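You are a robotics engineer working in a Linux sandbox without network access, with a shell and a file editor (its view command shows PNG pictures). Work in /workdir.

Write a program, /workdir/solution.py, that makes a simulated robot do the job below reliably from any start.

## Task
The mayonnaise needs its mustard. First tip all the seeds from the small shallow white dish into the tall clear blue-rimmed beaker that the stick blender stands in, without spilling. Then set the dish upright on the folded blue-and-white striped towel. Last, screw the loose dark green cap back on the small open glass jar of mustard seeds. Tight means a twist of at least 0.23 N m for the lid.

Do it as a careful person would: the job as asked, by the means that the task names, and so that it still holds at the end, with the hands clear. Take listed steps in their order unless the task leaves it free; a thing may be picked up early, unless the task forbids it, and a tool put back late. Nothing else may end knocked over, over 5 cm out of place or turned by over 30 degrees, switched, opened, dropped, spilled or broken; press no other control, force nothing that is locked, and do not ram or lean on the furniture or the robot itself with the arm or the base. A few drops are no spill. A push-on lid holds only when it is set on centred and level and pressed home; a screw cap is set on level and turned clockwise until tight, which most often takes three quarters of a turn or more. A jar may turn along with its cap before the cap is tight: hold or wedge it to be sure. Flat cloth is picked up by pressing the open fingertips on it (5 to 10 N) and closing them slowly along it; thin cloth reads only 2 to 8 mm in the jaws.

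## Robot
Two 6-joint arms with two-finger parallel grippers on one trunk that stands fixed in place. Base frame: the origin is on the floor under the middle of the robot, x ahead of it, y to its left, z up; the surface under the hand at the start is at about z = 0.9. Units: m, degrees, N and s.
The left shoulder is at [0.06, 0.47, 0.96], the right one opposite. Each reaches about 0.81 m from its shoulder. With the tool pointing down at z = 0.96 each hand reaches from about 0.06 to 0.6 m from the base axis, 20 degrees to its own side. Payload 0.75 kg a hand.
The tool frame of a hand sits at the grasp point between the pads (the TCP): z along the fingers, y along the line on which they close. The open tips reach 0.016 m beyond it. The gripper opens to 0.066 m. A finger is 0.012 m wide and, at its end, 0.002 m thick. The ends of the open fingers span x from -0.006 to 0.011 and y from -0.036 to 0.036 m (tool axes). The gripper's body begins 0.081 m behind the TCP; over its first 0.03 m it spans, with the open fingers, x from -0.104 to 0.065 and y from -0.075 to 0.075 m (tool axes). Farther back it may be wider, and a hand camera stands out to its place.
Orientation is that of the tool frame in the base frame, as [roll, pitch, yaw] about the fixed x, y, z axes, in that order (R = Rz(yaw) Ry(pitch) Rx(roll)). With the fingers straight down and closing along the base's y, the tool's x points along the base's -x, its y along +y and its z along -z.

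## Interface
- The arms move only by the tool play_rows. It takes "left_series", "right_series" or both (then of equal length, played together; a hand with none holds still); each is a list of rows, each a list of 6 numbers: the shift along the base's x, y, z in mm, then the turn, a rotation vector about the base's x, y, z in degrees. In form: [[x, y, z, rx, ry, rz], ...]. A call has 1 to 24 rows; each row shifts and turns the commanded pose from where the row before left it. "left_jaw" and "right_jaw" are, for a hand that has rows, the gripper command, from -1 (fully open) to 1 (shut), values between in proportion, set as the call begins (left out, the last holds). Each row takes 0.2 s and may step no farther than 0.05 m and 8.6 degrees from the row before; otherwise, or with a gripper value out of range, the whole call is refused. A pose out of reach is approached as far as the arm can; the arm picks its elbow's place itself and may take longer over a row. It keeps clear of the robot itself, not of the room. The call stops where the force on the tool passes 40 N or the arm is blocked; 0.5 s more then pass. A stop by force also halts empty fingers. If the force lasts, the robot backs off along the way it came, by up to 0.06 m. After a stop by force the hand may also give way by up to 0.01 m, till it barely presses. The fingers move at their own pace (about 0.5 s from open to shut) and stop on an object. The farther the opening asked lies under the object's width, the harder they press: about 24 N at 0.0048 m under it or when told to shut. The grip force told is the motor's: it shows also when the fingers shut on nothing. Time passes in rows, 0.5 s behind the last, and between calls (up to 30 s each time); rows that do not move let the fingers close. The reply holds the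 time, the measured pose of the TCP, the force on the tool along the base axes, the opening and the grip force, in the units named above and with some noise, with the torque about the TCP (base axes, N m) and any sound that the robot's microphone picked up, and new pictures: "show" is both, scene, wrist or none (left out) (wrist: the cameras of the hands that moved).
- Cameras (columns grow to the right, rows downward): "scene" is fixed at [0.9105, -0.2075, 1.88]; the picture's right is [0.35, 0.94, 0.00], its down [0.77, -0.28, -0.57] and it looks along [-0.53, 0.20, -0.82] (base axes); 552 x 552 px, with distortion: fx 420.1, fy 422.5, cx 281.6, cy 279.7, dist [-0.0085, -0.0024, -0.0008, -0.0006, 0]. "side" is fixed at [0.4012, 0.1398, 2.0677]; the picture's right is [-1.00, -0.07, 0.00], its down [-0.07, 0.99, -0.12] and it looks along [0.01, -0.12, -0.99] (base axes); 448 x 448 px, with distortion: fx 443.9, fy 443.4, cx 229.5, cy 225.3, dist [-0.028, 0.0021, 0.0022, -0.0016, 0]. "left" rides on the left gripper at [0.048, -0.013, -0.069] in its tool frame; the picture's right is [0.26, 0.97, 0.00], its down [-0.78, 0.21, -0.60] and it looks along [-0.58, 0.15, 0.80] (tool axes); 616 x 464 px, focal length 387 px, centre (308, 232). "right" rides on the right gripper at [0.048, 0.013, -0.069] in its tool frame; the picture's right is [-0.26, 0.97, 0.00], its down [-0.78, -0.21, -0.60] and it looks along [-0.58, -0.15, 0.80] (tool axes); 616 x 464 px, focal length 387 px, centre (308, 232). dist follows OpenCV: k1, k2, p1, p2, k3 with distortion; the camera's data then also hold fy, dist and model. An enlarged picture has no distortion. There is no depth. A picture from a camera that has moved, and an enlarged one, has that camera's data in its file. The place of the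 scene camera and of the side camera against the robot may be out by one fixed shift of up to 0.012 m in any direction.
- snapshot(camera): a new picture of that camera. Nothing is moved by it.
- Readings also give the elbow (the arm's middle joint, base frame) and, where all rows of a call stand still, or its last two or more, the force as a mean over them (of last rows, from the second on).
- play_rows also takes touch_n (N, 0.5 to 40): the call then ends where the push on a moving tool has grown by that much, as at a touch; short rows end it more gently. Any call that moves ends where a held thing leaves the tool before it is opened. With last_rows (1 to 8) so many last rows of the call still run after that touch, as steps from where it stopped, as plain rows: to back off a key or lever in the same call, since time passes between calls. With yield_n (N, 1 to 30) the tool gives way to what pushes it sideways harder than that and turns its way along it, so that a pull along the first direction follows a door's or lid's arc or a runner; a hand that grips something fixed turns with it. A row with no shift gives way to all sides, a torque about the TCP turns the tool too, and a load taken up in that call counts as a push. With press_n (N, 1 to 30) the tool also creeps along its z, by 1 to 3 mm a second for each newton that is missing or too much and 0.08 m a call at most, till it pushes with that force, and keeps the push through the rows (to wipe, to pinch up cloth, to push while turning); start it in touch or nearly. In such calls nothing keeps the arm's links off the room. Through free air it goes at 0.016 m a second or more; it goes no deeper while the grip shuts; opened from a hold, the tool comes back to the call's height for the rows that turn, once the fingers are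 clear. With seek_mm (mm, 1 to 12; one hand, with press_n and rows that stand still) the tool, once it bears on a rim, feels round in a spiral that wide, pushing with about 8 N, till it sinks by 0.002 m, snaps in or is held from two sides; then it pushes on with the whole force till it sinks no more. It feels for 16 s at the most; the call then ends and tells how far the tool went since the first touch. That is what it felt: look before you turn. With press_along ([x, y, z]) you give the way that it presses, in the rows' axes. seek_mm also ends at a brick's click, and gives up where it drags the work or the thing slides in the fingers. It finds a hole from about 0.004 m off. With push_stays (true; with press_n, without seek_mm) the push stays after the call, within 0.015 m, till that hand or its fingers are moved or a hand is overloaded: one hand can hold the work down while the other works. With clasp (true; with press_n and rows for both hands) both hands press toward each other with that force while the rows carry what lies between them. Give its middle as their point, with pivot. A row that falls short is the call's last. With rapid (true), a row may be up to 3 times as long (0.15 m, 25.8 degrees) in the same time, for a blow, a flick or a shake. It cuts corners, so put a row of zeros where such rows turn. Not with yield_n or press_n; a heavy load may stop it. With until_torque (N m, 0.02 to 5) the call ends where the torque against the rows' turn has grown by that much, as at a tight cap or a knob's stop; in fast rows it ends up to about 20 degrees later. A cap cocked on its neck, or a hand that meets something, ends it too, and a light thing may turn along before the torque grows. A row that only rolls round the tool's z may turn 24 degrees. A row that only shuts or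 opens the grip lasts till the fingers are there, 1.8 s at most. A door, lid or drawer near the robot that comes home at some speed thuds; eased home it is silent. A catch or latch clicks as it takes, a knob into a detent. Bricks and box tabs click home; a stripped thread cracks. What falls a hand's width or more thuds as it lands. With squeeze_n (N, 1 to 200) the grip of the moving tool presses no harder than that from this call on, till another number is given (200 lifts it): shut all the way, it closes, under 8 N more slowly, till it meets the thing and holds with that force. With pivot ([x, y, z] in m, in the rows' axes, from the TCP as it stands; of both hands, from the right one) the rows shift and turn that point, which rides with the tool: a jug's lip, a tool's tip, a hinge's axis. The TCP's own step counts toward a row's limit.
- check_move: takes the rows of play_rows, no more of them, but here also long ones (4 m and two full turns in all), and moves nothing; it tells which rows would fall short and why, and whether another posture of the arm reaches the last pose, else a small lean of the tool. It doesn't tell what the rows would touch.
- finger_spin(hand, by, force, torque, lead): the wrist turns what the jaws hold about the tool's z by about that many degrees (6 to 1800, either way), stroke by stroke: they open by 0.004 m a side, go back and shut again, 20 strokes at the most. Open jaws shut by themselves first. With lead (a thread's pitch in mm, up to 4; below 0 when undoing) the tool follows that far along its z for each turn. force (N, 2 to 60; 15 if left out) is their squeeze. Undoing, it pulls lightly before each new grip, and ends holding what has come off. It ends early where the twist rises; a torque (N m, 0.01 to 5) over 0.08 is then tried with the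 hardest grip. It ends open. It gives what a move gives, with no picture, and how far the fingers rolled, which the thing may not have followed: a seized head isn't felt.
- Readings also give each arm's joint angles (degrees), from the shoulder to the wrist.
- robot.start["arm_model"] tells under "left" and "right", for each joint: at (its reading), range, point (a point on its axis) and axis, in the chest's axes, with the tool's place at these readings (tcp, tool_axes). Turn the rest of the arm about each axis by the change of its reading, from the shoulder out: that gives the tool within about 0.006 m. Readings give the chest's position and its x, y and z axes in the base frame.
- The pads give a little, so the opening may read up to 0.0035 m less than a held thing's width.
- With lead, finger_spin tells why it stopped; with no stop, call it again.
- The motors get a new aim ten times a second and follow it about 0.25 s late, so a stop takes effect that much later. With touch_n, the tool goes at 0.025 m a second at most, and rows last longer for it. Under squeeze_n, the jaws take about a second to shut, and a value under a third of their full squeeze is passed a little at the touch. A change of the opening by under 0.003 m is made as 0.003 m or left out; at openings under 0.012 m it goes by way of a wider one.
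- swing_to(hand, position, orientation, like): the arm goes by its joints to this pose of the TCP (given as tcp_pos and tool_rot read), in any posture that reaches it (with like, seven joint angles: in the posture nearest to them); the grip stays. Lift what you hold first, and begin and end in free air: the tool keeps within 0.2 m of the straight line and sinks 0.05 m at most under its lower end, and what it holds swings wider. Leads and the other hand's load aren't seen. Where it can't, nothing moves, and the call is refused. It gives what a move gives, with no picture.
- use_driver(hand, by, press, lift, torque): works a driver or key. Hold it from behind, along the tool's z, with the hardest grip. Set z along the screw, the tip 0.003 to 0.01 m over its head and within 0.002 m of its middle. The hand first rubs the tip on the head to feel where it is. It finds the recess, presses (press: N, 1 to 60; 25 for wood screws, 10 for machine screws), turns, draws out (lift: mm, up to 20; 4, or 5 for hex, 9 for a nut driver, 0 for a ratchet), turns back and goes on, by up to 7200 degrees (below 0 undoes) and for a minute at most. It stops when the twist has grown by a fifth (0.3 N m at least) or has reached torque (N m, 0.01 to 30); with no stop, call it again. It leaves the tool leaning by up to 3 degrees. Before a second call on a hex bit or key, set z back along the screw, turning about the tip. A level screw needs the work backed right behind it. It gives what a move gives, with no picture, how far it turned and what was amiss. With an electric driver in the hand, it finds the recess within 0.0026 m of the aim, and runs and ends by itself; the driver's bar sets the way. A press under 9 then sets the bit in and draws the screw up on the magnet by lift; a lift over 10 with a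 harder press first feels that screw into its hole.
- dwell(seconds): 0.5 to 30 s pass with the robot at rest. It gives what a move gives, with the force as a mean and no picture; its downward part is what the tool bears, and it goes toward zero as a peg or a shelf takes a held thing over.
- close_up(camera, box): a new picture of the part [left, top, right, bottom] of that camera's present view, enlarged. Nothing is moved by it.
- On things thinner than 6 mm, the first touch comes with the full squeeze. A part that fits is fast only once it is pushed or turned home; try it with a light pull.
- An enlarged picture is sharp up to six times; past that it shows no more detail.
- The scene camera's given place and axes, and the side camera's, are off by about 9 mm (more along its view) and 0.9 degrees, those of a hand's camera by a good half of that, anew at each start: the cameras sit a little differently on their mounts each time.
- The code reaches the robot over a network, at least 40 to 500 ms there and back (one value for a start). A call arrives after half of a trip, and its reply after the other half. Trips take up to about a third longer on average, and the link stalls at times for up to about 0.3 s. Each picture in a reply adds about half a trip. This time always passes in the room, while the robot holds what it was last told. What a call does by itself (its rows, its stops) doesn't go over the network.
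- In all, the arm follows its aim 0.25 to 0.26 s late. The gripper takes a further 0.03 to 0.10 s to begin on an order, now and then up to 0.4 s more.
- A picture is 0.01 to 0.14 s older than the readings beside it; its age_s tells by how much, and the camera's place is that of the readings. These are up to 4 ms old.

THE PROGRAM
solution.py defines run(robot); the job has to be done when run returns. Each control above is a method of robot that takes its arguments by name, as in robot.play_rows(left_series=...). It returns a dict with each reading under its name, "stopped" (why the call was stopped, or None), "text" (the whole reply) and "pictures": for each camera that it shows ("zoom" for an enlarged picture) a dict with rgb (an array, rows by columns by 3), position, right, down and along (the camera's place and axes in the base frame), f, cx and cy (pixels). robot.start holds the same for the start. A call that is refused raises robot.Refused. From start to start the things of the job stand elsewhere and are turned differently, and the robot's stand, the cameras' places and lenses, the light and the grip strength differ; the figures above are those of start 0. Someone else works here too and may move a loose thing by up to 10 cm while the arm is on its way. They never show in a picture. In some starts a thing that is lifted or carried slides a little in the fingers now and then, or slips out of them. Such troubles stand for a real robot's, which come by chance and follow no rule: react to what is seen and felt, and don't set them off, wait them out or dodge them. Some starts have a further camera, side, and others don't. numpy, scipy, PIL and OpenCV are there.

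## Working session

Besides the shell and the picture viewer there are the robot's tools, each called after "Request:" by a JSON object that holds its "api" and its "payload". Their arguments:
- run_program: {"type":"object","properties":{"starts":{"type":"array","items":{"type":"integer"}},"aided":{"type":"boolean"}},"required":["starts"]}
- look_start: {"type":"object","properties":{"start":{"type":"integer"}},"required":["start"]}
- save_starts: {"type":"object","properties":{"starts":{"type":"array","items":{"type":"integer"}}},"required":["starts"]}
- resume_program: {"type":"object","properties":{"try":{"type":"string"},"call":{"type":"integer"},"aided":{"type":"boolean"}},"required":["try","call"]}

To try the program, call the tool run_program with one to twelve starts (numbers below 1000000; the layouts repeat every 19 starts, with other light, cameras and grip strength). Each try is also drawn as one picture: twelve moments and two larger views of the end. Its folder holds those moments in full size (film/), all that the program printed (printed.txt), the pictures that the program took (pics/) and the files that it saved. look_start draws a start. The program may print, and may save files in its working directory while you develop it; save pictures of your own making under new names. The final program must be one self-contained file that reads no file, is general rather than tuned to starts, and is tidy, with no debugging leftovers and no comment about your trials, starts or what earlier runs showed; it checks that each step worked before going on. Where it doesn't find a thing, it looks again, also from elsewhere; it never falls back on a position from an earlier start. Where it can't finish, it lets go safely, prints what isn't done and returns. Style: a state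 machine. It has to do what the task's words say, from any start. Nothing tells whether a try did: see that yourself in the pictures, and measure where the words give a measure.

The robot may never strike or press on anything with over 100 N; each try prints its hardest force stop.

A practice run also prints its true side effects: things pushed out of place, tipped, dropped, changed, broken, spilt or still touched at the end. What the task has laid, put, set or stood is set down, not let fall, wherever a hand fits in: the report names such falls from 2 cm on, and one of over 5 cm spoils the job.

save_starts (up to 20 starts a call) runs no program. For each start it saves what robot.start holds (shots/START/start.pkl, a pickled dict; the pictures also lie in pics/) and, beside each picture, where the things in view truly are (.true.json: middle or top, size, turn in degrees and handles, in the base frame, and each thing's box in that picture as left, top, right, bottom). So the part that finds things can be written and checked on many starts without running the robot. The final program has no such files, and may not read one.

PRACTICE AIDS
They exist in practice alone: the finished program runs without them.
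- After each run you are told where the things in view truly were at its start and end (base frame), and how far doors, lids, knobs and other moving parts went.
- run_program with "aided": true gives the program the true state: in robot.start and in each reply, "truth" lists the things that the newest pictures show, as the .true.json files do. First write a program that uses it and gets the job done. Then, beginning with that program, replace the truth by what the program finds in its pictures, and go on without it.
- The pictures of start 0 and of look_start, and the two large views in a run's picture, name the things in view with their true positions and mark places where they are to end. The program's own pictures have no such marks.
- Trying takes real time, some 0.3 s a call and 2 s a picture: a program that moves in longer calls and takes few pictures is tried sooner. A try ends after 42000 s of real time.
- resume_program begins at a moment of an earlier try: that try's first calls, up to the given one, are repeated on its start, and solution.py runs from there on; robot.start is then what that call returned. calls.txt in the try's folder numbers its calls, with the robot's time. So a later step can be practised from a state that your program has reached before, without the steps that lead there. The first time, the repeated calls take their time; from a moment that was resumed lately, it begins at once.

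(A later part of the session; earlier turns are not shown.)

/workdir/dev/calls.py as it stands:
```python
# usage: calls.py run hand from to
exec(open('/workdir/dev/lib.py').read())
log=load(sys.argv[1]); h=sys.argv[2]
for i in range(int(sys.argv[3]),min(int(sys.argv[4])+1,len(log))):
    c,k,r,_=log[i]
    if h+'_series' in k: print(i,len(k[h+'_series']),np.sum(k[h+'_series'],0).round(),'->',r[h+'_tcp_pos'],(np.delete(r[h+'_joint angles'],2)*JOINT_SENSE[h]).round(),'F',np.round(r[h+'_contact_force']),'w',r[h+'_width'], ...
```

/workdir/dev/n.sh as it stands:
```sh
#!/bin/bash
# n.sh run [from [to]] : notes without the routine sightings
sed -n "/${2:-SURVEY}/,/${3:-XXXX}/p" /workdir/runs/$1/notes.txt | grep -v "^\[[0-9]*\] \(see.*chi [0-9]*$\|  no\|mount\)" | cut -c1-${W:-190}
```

```bash
cd /workdir; python dev/calls.py 017_start0 left 167 172 2>&1 | tail; python dev/calls.py 017_start0 left 188 193 2>&1 | tail -4;python dev/calls.py 017_start3 left 67 76 2>&1 | tail -7; W=150 dev/n.sh 017_start3 HOLD_JAR RECOVER | head -36;  dev/n.sh 017_start3 PINCH_DISH POUR | head -8
```

```text
167 6 [ 0.  0. -0.  0. -0. -0.] -> [0.4196, 0.2029, 0.9189] [-38.  22.  86.   2.  73. 120.] F [ 1. -1.  2.] w 0.0381 
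168 6 [ 1. -1. 38. -1. -1.  0.] -> [0.4205, 0.2029, 0.946] [-38.  21.  83.   3.  78. 120.] F [ 0.  2. -9.] w 0.0381 
170 17 [-115. -145.   75.   -6.    5.   70.] -> [0.3097, 0.0567, 1.037] [-59.  27.  56.   0.  98.  29.] F [-7. 12. -3.] w 0.0381 
171 6 [-4.  7.  8.  0. -2.  0.] -> [0.3071, 0.0593, 1.0309] [-60.  27.  58.   2.  98.  28.] F [ 13. -21.   8.] w 0.0381 
172 4 [0. 0. 0. 0. 0. 0.] -> [0.307, 0.0594, 1.0309] [-60.  26.  58.   2.  97.  28.] F [ 11. -20.   6.] w 0.0381 
188 4 [0. 0. 0. 0. 0. 0.] -> [0.3081, 0.061, 1.033] [-60.  26.  58.   2.  98.  28.] F [  9. -15.   3.] w 0.0659 
190 11 [  0.   0.   0.   1.   3. -60.] -> [0.3064, 0.0638, 1.0385] [-59.  26.  57.   0.  99.  88.] F [-7. 10. -9.] w 0.0659 
192 11 [  0.   0.   0.   1.   3. -60.] -> [0.3074, 0.0651, 1.0465] [-59.  28.  53.   0. 103. 149.] F [-11.  18.  -9.] w 0.0659 
193 4 [0. 0. 0. 0. 0. 0.] -> [0.3075, 0.0649, 1.0466] [-59.  28.  53.   0. 103. 149.] F [-10.  16.  -8.] w 0.0659 
67 20 [-206. -276. -138.    4.    7.  -84.] -> [0.3071, -0.0512, 0.9849] [-55.  30.  67. -32.  63. -83.] F [-1.  2. -2.] w 0.0 STOP
68 4 [0. 0. 0. 0. 0. 0.] -> [0.3071, -0.0513, 0.9849] [-55.  30.  67. -32.  63. -83.] F [-1.  2. -1.] w 0.0 
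69 6 [-0. -0. -0.  0. -0. -0.] -> [0.3069, -0.0516, 0.9847] [-55.  30.  68. -32.  63. -83.] F [ 6. -8.  4.] w 0.0199 
72 6 [-0.  0. -1.  0.  0.  0.] -> [0.3069, -0.0512, 0.984] [-55.  30.  68. -32.  63. -83.] F [-2.  4. -3.] w 0.0655 
73 9 [-24.  -7.  27.   9. -33.  -7.] -> [0.2847, -0.06, 0.9964] [-68.  26.  69.   5.  58. -92.] F [  7. -19.   2.] w 0.0655 
75 24 [  41.   -1.  -17.   59.  -58. -113.] -> [0.3241, -0.0569, 0.999] [-71.  33.  60.  24.  67.  37.] F [-8. 24. -7.] w 0.0655 
76 4 [0. 0. 0. 0. 0. 0.] -> [0.3241, -0.0571, 0.9992] [-71.  33.  60.  24.  67.  37.] F [-8. 22. -5.] w 0.0655 
[112] ===== HOLD_JAR t 166.800
[131] ===== SIGHT_NECK t 199.500
[138] not on jar m0.74 s1.00 [ 2.7 -0.3 72.6] tilt 1.0 turned 0 | true [ 84. 145.   0.] tilt 0 rel yaw 98 jar yaw 172 tilt 0 z 0.95
[144] twist 0.04(98,172)
[144] ===== GRIP_CAP t 217.500
[157] held cap m1.00 s0.78 w37.9 F30 [ 1.4  0.1 19.4] [0.422 0.245 0.934] tilt 2 | [0.419, 0.25, 0.934] yaw -90 tilt 0
[157] ===== CARRY_CAP t 235.800
[161] held cap m1.00 s0.77 w37.7 F29 [ 1.3  0.2 19.6] [0.336 0.102 1.024] tilt 1 | [0.334, 0.106, 1.025] yaw 26 tilt 0
[161] ===== CENTRE_CAP t 244.900
[165] cap at [ -1.1  -0.6 103.6] m1.00 tilt 0 in hand [ 1.3  0.1 19.7] | true [ -1.   0. 104.] tilt 1 rel yaw -146 jar yaw 172 tilt 0 z 0.95
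[166] mouth [-1.3 -0.9] clear 0.34 jar m0.77 s0.33 [-1.9 -1. ] z 0.9003
[168] cap at [  0.8   0.3 103.6] m1.00 tilt 0 in hand [ 1.3  0.2 19.7] | true [  1.   0. 104.] tilt 1 rel yaw -146 jar yaw 172 tilt 0 z 0.95
[169] mouth [0.7 0.4] clear 0.34 jar m0.73 s0.32 [-2.1 -1.3] z 0.8992
[169] ===== SEAT_CAP t 252.300
[171] cap at [ 1.2  0.4 99.9] m1.00 tilt 1 in hand [ 1.3  0.2 19.7] | true [  2.   0. 100.] tilt 1 rel yaw -146 jar yaw 172 tilt 0 z 0.95
[172] ===== CENTRE_CAP t 257.000
[176] cap at [  0.3  -0.2 102. ] m1.00 tilt 0 in hand [ 1.3  0.2 19.7] | true [  1.  -1. 102.] tilt 0 rel yaw -146 jar yaw 172 tilt 0 z 0.95
[177] mouth [ 0.  -1.1] clear 0.36 jar m0.75 s0.34 [-2.2 -1. ] z 0.8999
[180] cap at [  0.6   0.1 104.1] m0.99 tilt 0 in hand [ 1.3  0.2 19.7] | true [  2.   0. 104.] tilt 1 rel yaw -146 jar yaw 172 tilt 0 z 0.95
[181] mouth [4.1 3.2] clear 0.34 jar m0.76 s0.34 [-1.9 -0.7] z 0.9003
[185] cap at [ -1.3  -1.1 104.7] m0.96 tilt 0 in hand [ 1.4  0.1 19.6] | true [ -4.  -4. 105.] tilt 1 rel yaw -146 jar yaw 172 tilt 0 z 0.95
[186] mouth [4.9 3.8] clear 0.35 jar m0.79 s0.36 [-3.3 -1.3] z 0.9017
[189] cap at [ -0.2  -0.1 102.8] m0.95 tilt 0 in hand [ 1.3  0.2 19.7] | true [ -9.  -8. 103.] tilt 1 rel yaw -146 jar yaw 172 tilt 0 z 0.95
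[190] mouth [3.4 2.5] clear 0.36 jar m0.76 s0.34 [-2.  -0.7] z 0.9005
[194] cap at [  0.6  -0.9 102.7] m0.95 tilt 0 in hand [ 1.3  0.2 19.8] | true [-12. -11. 103.] tilt 1 rel yaw -146 jar yaw 172 tilt 0 z 0.95
[195] mouth [3.6 2.7] clear 0.45 jar m0.78 s0.35 [-2.9 -1. ] z 0.9013
[199] cap at [ -0.4   0.4 104.7] m0.93 tilt 0 in hand [ 1.3  0.2 19.8] | true [-15. -14. 105.] tilt 1 rel yaw -147 jar yaw 172 tilt 0 z 0.95
[200] mouth [5. 4.] clear 0.39 jar m0.78 s0.35 [-3. -1.] z 0.9012
[200] ===== SEAT_CAP t 285.600
[202] cap at [  5.1   1.5 101.6] m0.94 tilt 1 in hand [ 1.3  0.2 19.8] | true [-16. -16. 102.] tilt 2 rel yaw -146 jar yaw 172 tilt 0 z 0.95
[203] ===== CENTRE_CAP t 290.500
[205] cap at [  0.3   0.5 103.1] m0.94 tilt 0 in hand [ 1.3  0.2 19.8] | true [-20. -17. 104.] tilt 0 rel yaw -146 jar yaw 172 tilt 0 z 0.95
[206] mouth [3.6 3.1] clear 0.26 jar m0.73 s0.36 [-2.8 -0.9] z 0.9017
[210] cap at [  3.5   3.  103.3] m0.95 tilt 0 in hand [ 1.3  0.2 19.8] | true [-19. -17. 104.] tilt 1 rel yaw -146 jar yaw 172 tilt 0 z 0.95
[211] mouth [3.8 3.2] clear 0.28 jar m0.78 s0.35 [-2.4 -1.2] z 0.9007
[215] cap at [  3.3   2.3 103.2] m0.95 tilt 0 in hand [ 1.3  0.2 19.8] | true [-19. -18. 104.] tilt 1 rel yaw -146 jar yaw 172 tilt 1 z 0.95
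[31] ===== PINCH_DISH t 26.600
[45] held dish m0.95 s0.29 w7.2 F18 depth 12.1 [0.481 0.089 0.915] tilt 2 | [0.479, 0.094, 0.917] yaw -8 tilt 3
[45] ===== CARRY_DISH t 55.100
[47] held dish m0.77 s0.53 w3.6 F6 depth 6.3 [0.479 0.088 0.925] tilt 5 | [0.476, 0.093, 0.927] yaw -10 tilt 4
[52] held dish m0.68 s0.53 w2.9 F4 depth 5.3 [0.557 0.238 1.101] tilt 0 | [0.553, 0.244, 1.101] yaw 52 tilt 1
[55] ===== POUR t 65.800
[71] ===== PINCH_DISH t 100.700
[75] PRINT PINCH_DISH: the left arm didn't get there: it fell short
```

```bash
cd /workdir && wc -l src/*.py dev/*.py | tail -80 && cat src/10_geometry.py src/15_kinematics.py
```

```text
   108 src/10_geometry.py
    97 src/15_kinematics.py
    98 src/20_view.py
   226 src/30_outline.py
    57 src/35_handcam.py
   131 src/40_finders.py
   136 src/50_world.py
    96 src/60_room.py
   193 src/65_arm.py
   144 src/70_eyes.py
   163 src/75_plans.py
   540 src/80_job.py
    50 dev/base.py
     6 dev/calls.py
    22 dev/e1.py
    16 dev/e10.py
    25 dev/e2.py
    39 dev/e3.py
    12 dev/e4.py
    64 dev/e5.py
    65 dev/e6.py
    11 dev/e7.py
    10 dev/e8.py
    23 dev/e9.py
    16 dev/ed.py
    25 dev/kin.py
  1989 dev/last_good.py
    56 dev/lib.py
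     9 dev/lst.py
   101 dev/main.py
    13 dev/mont.py
     8 dev/ov.py
     4 dev/resume.py
    14 dev/slide.py
    17 dev/t1.py
    14 dev/t10.py
    12 dev/t11.py
    24 dev/t2.py
    16 dev/t20.py
    43 dev/t21.py
    14 dev/t22.py
    11 dev/t23.py
     3 dev/t24.py
    23 dev/t25.py
     4 dev/t26.py
    10 dev/t27.py
     3 dev/t28.py
    35 dev/t29.py
    16 dev/t3.py
    16 dev/t4.py
     7 dev/t40.py
    12 dev/t41.py
    12 dev/t42.py
    12 dev/t43.py
    16 dev/t44.py
    13 dev/t45.py
    11 dev/t46.py
    28 dev/t5.py
    19 dev/t50.py
    10 dev/t51.py
     6 dev/t52.py
    56 dev/t6.py
    12 dev/t7.py
    70 dev/t8.py
    25 dev/t9.py
    32 dev/trace.py
  5169 total
import collections
import enum
import itertools

import cv2
import numpy as np
from scipy.ndimage import gaussian_filter1d
from scipy.optimize import least_squares
from scipy.spatial.transform import Rotation

# --------------------------------------------------------------------------------------
# Geometry. A pose is a 4 x 4 matrix; lengths are in metres and angles in degrees.
# --------------------------------------------------------------------------------------

X, Y, UP = np.eye(3)
COUNTER_Z = 0.9


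def norm(v):
    return np.linalg.norm(v, axis=-1)


def unit(v):
    v = np.asarray(v, float)
    return v / np.maximum(norm(v), 1e-12)[..., None]


def heading(azimuth):
    a = np.radians(azimuth)
    return np.stack([np.cos(a), np.sin(a), np.zeros_like(a)], -1)


def azimuth_of(v):
    return np.degrees(np.arctan2(v[1], v[0]))


def wrapped(angle):
    return (angle + 180.0) % 360.0 - 180.0


def turn(vector):
    return cv2.Rodrigues(np.radians(np.asarray(vector, float)))[0]


def turn_vector(rot):
    return Rotation.from_matrix(rot).as_rotvec(degrees=True)


def angle_between(a, b):
    return np.degrees(np.arctan2(norm(np.cross(a, b)), np.dot(a, b)))


def turn_onto(a, b):
    """The shortest rotation that takes direction a to direction b."""
    return turn(unit(np.cross(a, b)) * angle_between(a, b))


def pose(place=(0, 0, 0), rot=np.eye(3)):
    result = np.zeros(np.broadcast_shapes(np.shape(place)[:-1], np.shape(rot)[:-2]) + (4, 4))
    result[..., :3, :3], result[..., :3, 3], result[..., 3, 3] = rot, place, 1
    return result


def inverse(frame):
    return pose(-frame[:3, :3].T @ frame[:3, 3], frame[:3, :3].T)


def apply(frame, points):
    return np.asarray(points) @ frame[:3, :3].T + frame[:3, 3]


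def shifted(frame, shift):
    return pose(shift) @ frame


def turned_about(frame, point, rot):
    return pose(point - rot @ point, rot) @ frame


def nudged(frame, change):
    """The pose shifted by change[:3] and turned on the spot by change[3:]."""
    return pose(frame[:3, 3] + change[:3], turn(change[3:]) @ frame[:3, :3])


def upright(frame, place):
    """The pose at that place, stood upright by the shortest turn."""
    return pose(place, turn_onto(frame[:3, 2], UP) @ frame[:3, :3])


def tilt_of(frame):
    return angle_between(frame[:3, 2], UP)


def change_between(a, b):
    return np.r_[b[:3, 3] - a[:3, 3], turn_vector(b[:3, :3] @ a[:3, :3].T)]


def straight(a, b, step=0.03, step_angle=7.0):
    """Poses on the straight way from a (left out) to b."""
    change = change_between(a, b)
    count = int(np.ceil(max(norm(change[:3]) / step, norm(change[3:]) / step_angle, 1)))
    return [nudged(a, change * k / count) for k in range(1, count + 1)]


def ring(radius, height, count=48):
    return radius * heading(np.arange(count) * 360.0 / count) + height * UP


# --------------------------------------------------------------------------------------
# Kinematics. Joints: waist, shoulder, elbow, forearm roll, wrist pitch, tool roll.
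# --------------------------------------------------------------------------------------

HANDS = ("left", "right")
OTHER = {"left": "right", "right": "left"}
SHOULDER = {"left": np.array([0.06, 0.47, 0.96]), "right": np.array([0.06, -0.47, 0.96])}
JOINT_SENSE = {"left": np.array([-1, 1, 1, -1, 1, -1]), "right": np.ones(6)}
UPPER_ARM, FOREARM, WRIST_TO_TCP = np.array([0.05955, 0.0, 0.3]), 0.3, 0.1998
TOOL_AT_REST = np.array([[0.0, 0, 1], [0, 1, 0], [-1, 0, 0]])
# The joints' ranges, less a reserve. With a straighter elbow the joints' friction alone would read as a force stop.
JOINT_LOW = np.array([-120.0, -70, 51, -166, -98, -166])
JOINT_HIGH = np.array([120.0, 67, 160, 166, 121, 166])
LOWER, ROLL = np.eye(6)[[1, 5]]
STRAIGHT_WRIST = 12.0
FULL_OPENING, FINGERTIP = 0.066, np.array([0.004, 0.0, 0.015])


def about(axis, angle):
    """Rotation matrices about the x, y or z axis (0, 1, 2), one for each angle."""
    angle = np.radians(angle)
    i, j = (axis + 1) % 3, (axis + 2) % 3
    rot = np.zeros(np.shape(angle) + (3, 3))
    rot[..., axis, axis] = 1
    rot[..., i, i] = rot[..., j, j] = np.cos(angle)
    rot[..., j, i], rot[..., i, j] = np.sin(angle), -np.sin(angle)
    return rot


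def elbow_place(hand, q):
    return SHOULDER[hand] + about(2, q[..., 0]) @ about(1, q[..., 1]) @ UPPER_ARM


def tool_pose(hand, q):
    forearm = about(2, q[..., 0]) @ about(1, q[..., 1] + q[..., 2] - 90)
    tool = forearm @ about(0, q[..., 3]) @ about(1, q[..., 4]) @ about(0, q[..., 5])
    place = elbow_place(hand, q) + FOREARM * forearm[..., 0] + WRIST_TO_TCP * tool[..., 0]
    return pose(place, tool @ TOOL_AT_REST)


def tool_slopes(hand, q):
    """How the tool's pose changes with each joint, per degree."""
    here = tool_pose(hand, q)
    return np.column_stack([change_between(here, there) for there in tool_pose(hand, q + 0.1 * np.eye(6))]) * 10


def pointing(azimuth, dip, roll=0.0):
    """Tool axes with the fingers toward that azimuth, so far below level, rolled about themselves."""
    return about(2, azimuth) @ about(1, dip) @ about(0, roll) @ TOOL_AT_REST


def postures(hand, tool):
    """Both postures that reach each tool pose, along a new first axis; NaN where out of reach."""
    wrist = tool[..., :3, 3] - WRIST_TO_TCP * tool[..., :3, 2] - SHOULDER[hand]
    span, upper = norm(wrist), norm(UPPER_ARM)
    span = np.where(span < upper + FOREARM, span, np.nan)
    crook = np.arctan2(UPPER_ARM[0], UPPER_ARM[2])
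    waist = np.degrees(np.arctan2(wrist[..., 1], wrist[..., 0]))
    shoulder = np.degrees(np.arctan2(norm(wrist[..., :2]), wrist[..., 2]) - crook
                          - np.arccos(np.clip((upper ** 2 + span ** 2 - FOREARM ** 2) / (2 * upper * span), -1, 1)))
    elbow = np.degrees(np.arccos(np.clip((span ** 2 - upper ** 2 - FOREARM ** 2) / (2 * upper * FOREARM), -1, 1))
                       + crook)
    m = about(1, 90 - shoulder - elbow) @ about(2, -waist) @ tool[..., :3, :3] @ TOOL_AT_REST.T
    return np.array([np.stack([waist, shoulder, elbow,
                               np.degrees(np.arctan2(s * m[..., 1, 0], -s * m[..., 2, 0])),
                               s * np.degrees(np.arccos(np.clip(m[..., 0, 0], -1, 1))),
                               np.degrees(np.arctan2(s * m[..., 0, 1], s * m[..., 0, 2]))], -1) for s in (1, -1)])


def in_range(q, grace=0.0):
    return np.all((q >= JOINT_LOW - grace) & (q <= JOINT_HIGH + grace), axis=-1)


def strain(q):
    """How awkward a posture is: 0 at ease, about 1 close to a stop or a singularity, infinite beyond."""
    spare = (np.minimum(q - JOINT_LOW, JOINT_HIGH - q) / [12, 12, 7, 12, 12, 12]).min(-1)
    cost = np.clip(1 - spare, 0, 1) ** 2 + 2 * np.clip(1 - np.abs(q[..., 4]) / 22, 0, 1) ** 2
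    return np.where(in_range(q) & (np.abs(q[..., 4]) > STRAIGHT_WRIST), cost, np.inf)


def joint_path(hand, q, tools):
    """Postures through these tool poses, on from q without a jump; None if the arm can't follow."""
    path = []
    for pair in postures(hand, np.array(tools)).swapaxes(0, 1):
        jumps = np.abs(pair - q).max(1)
        if not jumps.min() < 40:
            return None
        q = pair[jumps.argmin()]
        path.append(q)
    return np.array(path) if in_range(np.array(path), grace=4.0).all() else None


def joint_line(a, b, step=3.0):
    count = int(np.ceil(np.abs((b - a) / [1, 1, 1, 2, 2, 2]).max() / step)) + 1
    return np.linspace(a, b, count + 1)[1:]
```

```bash
cd /workdir && cat src/65_arm.py
```

```text
# --------------------------------------------------------------------------------------
# Moving an arm. Paths are planned in the joints, so that their friction can be made up for.
# --------------------------------------------------------------------------------------

SLACK = np.array([0.12, 0.82, 0.30, 0.10, 0.13, 0.08])    # how far a joint trails its aim
JITTER = np.array([0.07, 0.09, 0.12, 0.2, 0.15, 0.25])    # errors too small to be corrected
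MOST_LAG = np.array([4.0, 4, 4, 20, 8, 20])
FULL_SQUEEZE = 200


class Trouble(Exception):
    """A step did not go as planned."""


class Link:
    """The robot with its latest readings."""

    def __init__(self, robot):
        self.robot, self.readings = robot, robot.start

    def call(self, control, **arguments):
        try:
            reply = getattr(self.robot, control)(**arguments)
        except self.robot.Refused as refusal:
            raise Trouble(f"{control} was refused: {refusal}") from refusal
        if "left_tcp_pos" in reply:
            self.readings = reply
        return reply


def joints_near(hand, q, tool):
    """The posture close to q that puts the tool exactly there."""
    weights = np.array([1000, 1000, 1000, 3, 3, 3.0])
    slopes = tool_slopes(hand, q) * weights[:, None]
    miss = change_between(tool_pose(hand, q), tool) * weights
    return q + np.linalg.solve(slopes.T @ slopes + 0.3 * np.eye(6), slopes.T @ miss)


def paced(hand, path, step):
    """The path in even rows of at most that length, with shorter ones at both ends."""
    tools = tool_pose(hand, path)
    changes = np.array([change_between(a, b) for a, b in zip(tools, tools[1:])])
    rows = np.max([norm(changes[:, :3]), norm(changes[:, 3:]) / 200, np.abs(np.diff(path, axis=0)).max(1) / 270],
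                  axis=0) / step
    along = np.r_[0, np.cumsum(rows + 1e-9)]
    shares = np.r_[0, 0.4, np.ones(int(along[-1] + 0.2)), 0.4].cumsum()
    return np.column_stack([np.interp(shares / shares[-1] * along[-1], along, joint) for joint in path.T])


class Arm:
    def __init__(self, hand, link, world):
        self.hand, self.link, self.world = hand, link, world
        self.aim = self.rest = self.arrived = self.joints_read
        self.trailing = np.zeros(6)
        self.load = None

    def reading(self, name):
        return np.array(self.link.readings[f"{self.hand}_{name}"])

    @property
    def tool_read(self):
        return pose(self.reading("tcp_pos"), Rotation.from_euler("xyz", self.reading("tool_rot"), True).as_matrix())

    @property
    def joints_read(self):
        rough = np.delete(self.reading("joint angles"), 2) * JOINT_SENSE[self.hand]
        return joints_near(self.hand, rough, self.tool_read)

    @property
    def joints(self):
        return self.joints_read + self.world.joint_errors(self.hand)

    @property
    def tool(self):
        return tool_pose(self.hand, self.joints)

    @property
    def width(self):
        return float(self.reading("width"))

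    @property
    def held(self):
        return self.tool @ self.load.frame

    def holding_at(self, place):
        """The tool's pose that has the load upright at this place."""
        return upright(self.held, place) @ inverse(self.load.frame)

    def balls(self, load=None):
        return arm_balls(self.hand, self.joints, hand_balls(self.hand, self.width, load))

    def take(self, name, in_hand):
        self.load = Load(name, in_hand, in_hand)

    def let_go(self, opening):
        self.set_jaws(opening, squeeze_n=FULL_SQUEEZE)
        self.load = None

    def play(self, aims, opening=None, **options):
        """Send the joints' aim through these postures, one to a row; why that was stopped, if it was."""
        tools = tool_pose(self.hand, np.array([self.aim, *aims]))
        rows = [(change_between(a, b) * [1000, 1000, 1000, 1, 1, 1]).round(4).tolist() for a, b in zip(tools, tools[1:])]
        if opening is not None:
            options[f"{self.hand}_jaw"] = float(np.clip(1 - 2 * opening / FULL_OPENING, -1, 1))
        reply = self.link.call("play_rows", **{f"{self.hand}_series": rows}, **options)
        self.aim = aims[-1]
        self.check_arrival(reply)
        return reply["stopped"]

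    def check_arrival(self, reply):
        """Where the arm was stopped or fell short, its aim is where it stands; only a stop on torque is wanted."""
        astray = "out of reach" in reply["text"] or np.any(np.abs(self.aim - self.joints_read) > MOST_LAG)
        if reply["stopped"] or astray:
            self.aim, self.arrived, self.trailing = self.joints_read, self.joints_read, np.zeros(6)
            if "torque grew" not in str(reply["stopped"]):
                raise Trouble(f"the {self.hand} arm didn't get there: {reply['stopped'] or 'it fell short'}")

    def note_creep(self):
        """A standing joint creeps toward its aim, and then trails it by less."""
        self.trailing = np.clip(self.trailing - (self.joints_read - self.arrived) / SLACK, -1, 1)
        self.arrived = self.joints_read

    def set_jaws(self, opening, bearing=0.0, **options):
        """Move the fingers. The arm rests meanwhile so that it doesn't creep, or bears down a little."""
        self.note_creep()
        aim = self.aim + (bearing * LOWER - self.trailing) * SLACK
        self.trailing = bearing * LOWER
        self.play([aim] * 6, opening, **options)

    def follow(self, path, step=0.03, pause=2, **options):
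        """Go through these postures; whether a stop on torque has ended the move."""
        self.note_creep()
        aims = [self.aim]
        for move in np.diff(paced(self.hand, np.vstack([self.joints, path]), step), axis=0):
            taken_up = (np.sign(move) - self.trailing) * ramp(np.abs(move), 0.01, 0.03)
            self.trailing = self.trailing + taken_up
            ends = np.array([aims[-1], aims[-1] + move + taken_up * SLACK])
            row = change_between(*tool_pose(self.hand, ends))
            aims += list(np.linspace(*ends, int(max(norm(row[:3]) / 0.045, norm(row[3:]) / 8.2)) + 2)[1:])
        aims += [aims[-1]] * pause
        for first in range(1, len(aims) - pause, 24):
            if self.play(aims[first:first + 24], **options):
                return True
        self.arrived = self.joints_read
        return False

    def swing(self, q):
        """Go to the posture by the robot's own joint move."""
        aim, trailing = q - self.world.joint_errors(self.hand), np.sign(q - self.joints)
        tool = tool_pose(self.hand, aim)
        reply = self.link.call("swing_to", hand=self.hand, position=tool[:3, 3].tolist(),
                               orientation=Rotation.from_matrix(tool[:3, :3]).as_euler("xyz", True).tolist(),
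                               like=np.insert(aim * JOINT_SENSE[self.hand], 2, 0).tolist())
        self.aim, self.arrived, self.trailing = aim, self.joints_read, trailing
        self.check_arrival(reply)

    def settle(self, q, within, tries=6):
        """Creep up on the posture until the tool is that close to its place."""
        for _ in range(tries):
            miss = change_between(self.tool, tool_pose(self.hand, q))
            if norm(miss[:3]) < within and norm(miss[3:]) < 500 * within:
                return
            self.follow([np.where(np.abs(q - self.joints) > JITTER, q, self.joints)], 0.01, pause=3)

    def path_through(self, tools):
        path = joint_path(self.hand, self.joints, tools)
        if path is None:
            raise Trouble(f"the {self.hand} arm can't reach that far")
        return path

    def move(self, tool, step=0.02, within=0.004, tries=6):
        """Take the tool straight to this pose."""
        path = self.path_through(straight(self.tool, tool, 0.008, 3.0))
        self.follow(path, step)
        self.settle(path[-1], within, tries)

    def rise(self, height, step=0.012):
        self.move(shifted(self.tool, height * UP), step, tries=0)

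    def travel(self, room, q, within=0.004):
        """Take the arm through free air to this posture. Rows can't steer a straight wrist, so it swings past that."""
        path = room.route(self.joints, q)
        if path is None:
            raise Trouble(f"the {self.hand} arm has no free way")
        straight_wrist = np.flatnonzero(np.abs(path[:-1, 4]) < STRAIGHT_WRIST)
        if len(straight_wrist):
            self.follow(path[:straight_wrist[0] + 1])
            path = path[straight_wrist[-1] + 1:]
            self.swing(path[0])
        self.follow(path)
        self.settle(q, within)
```

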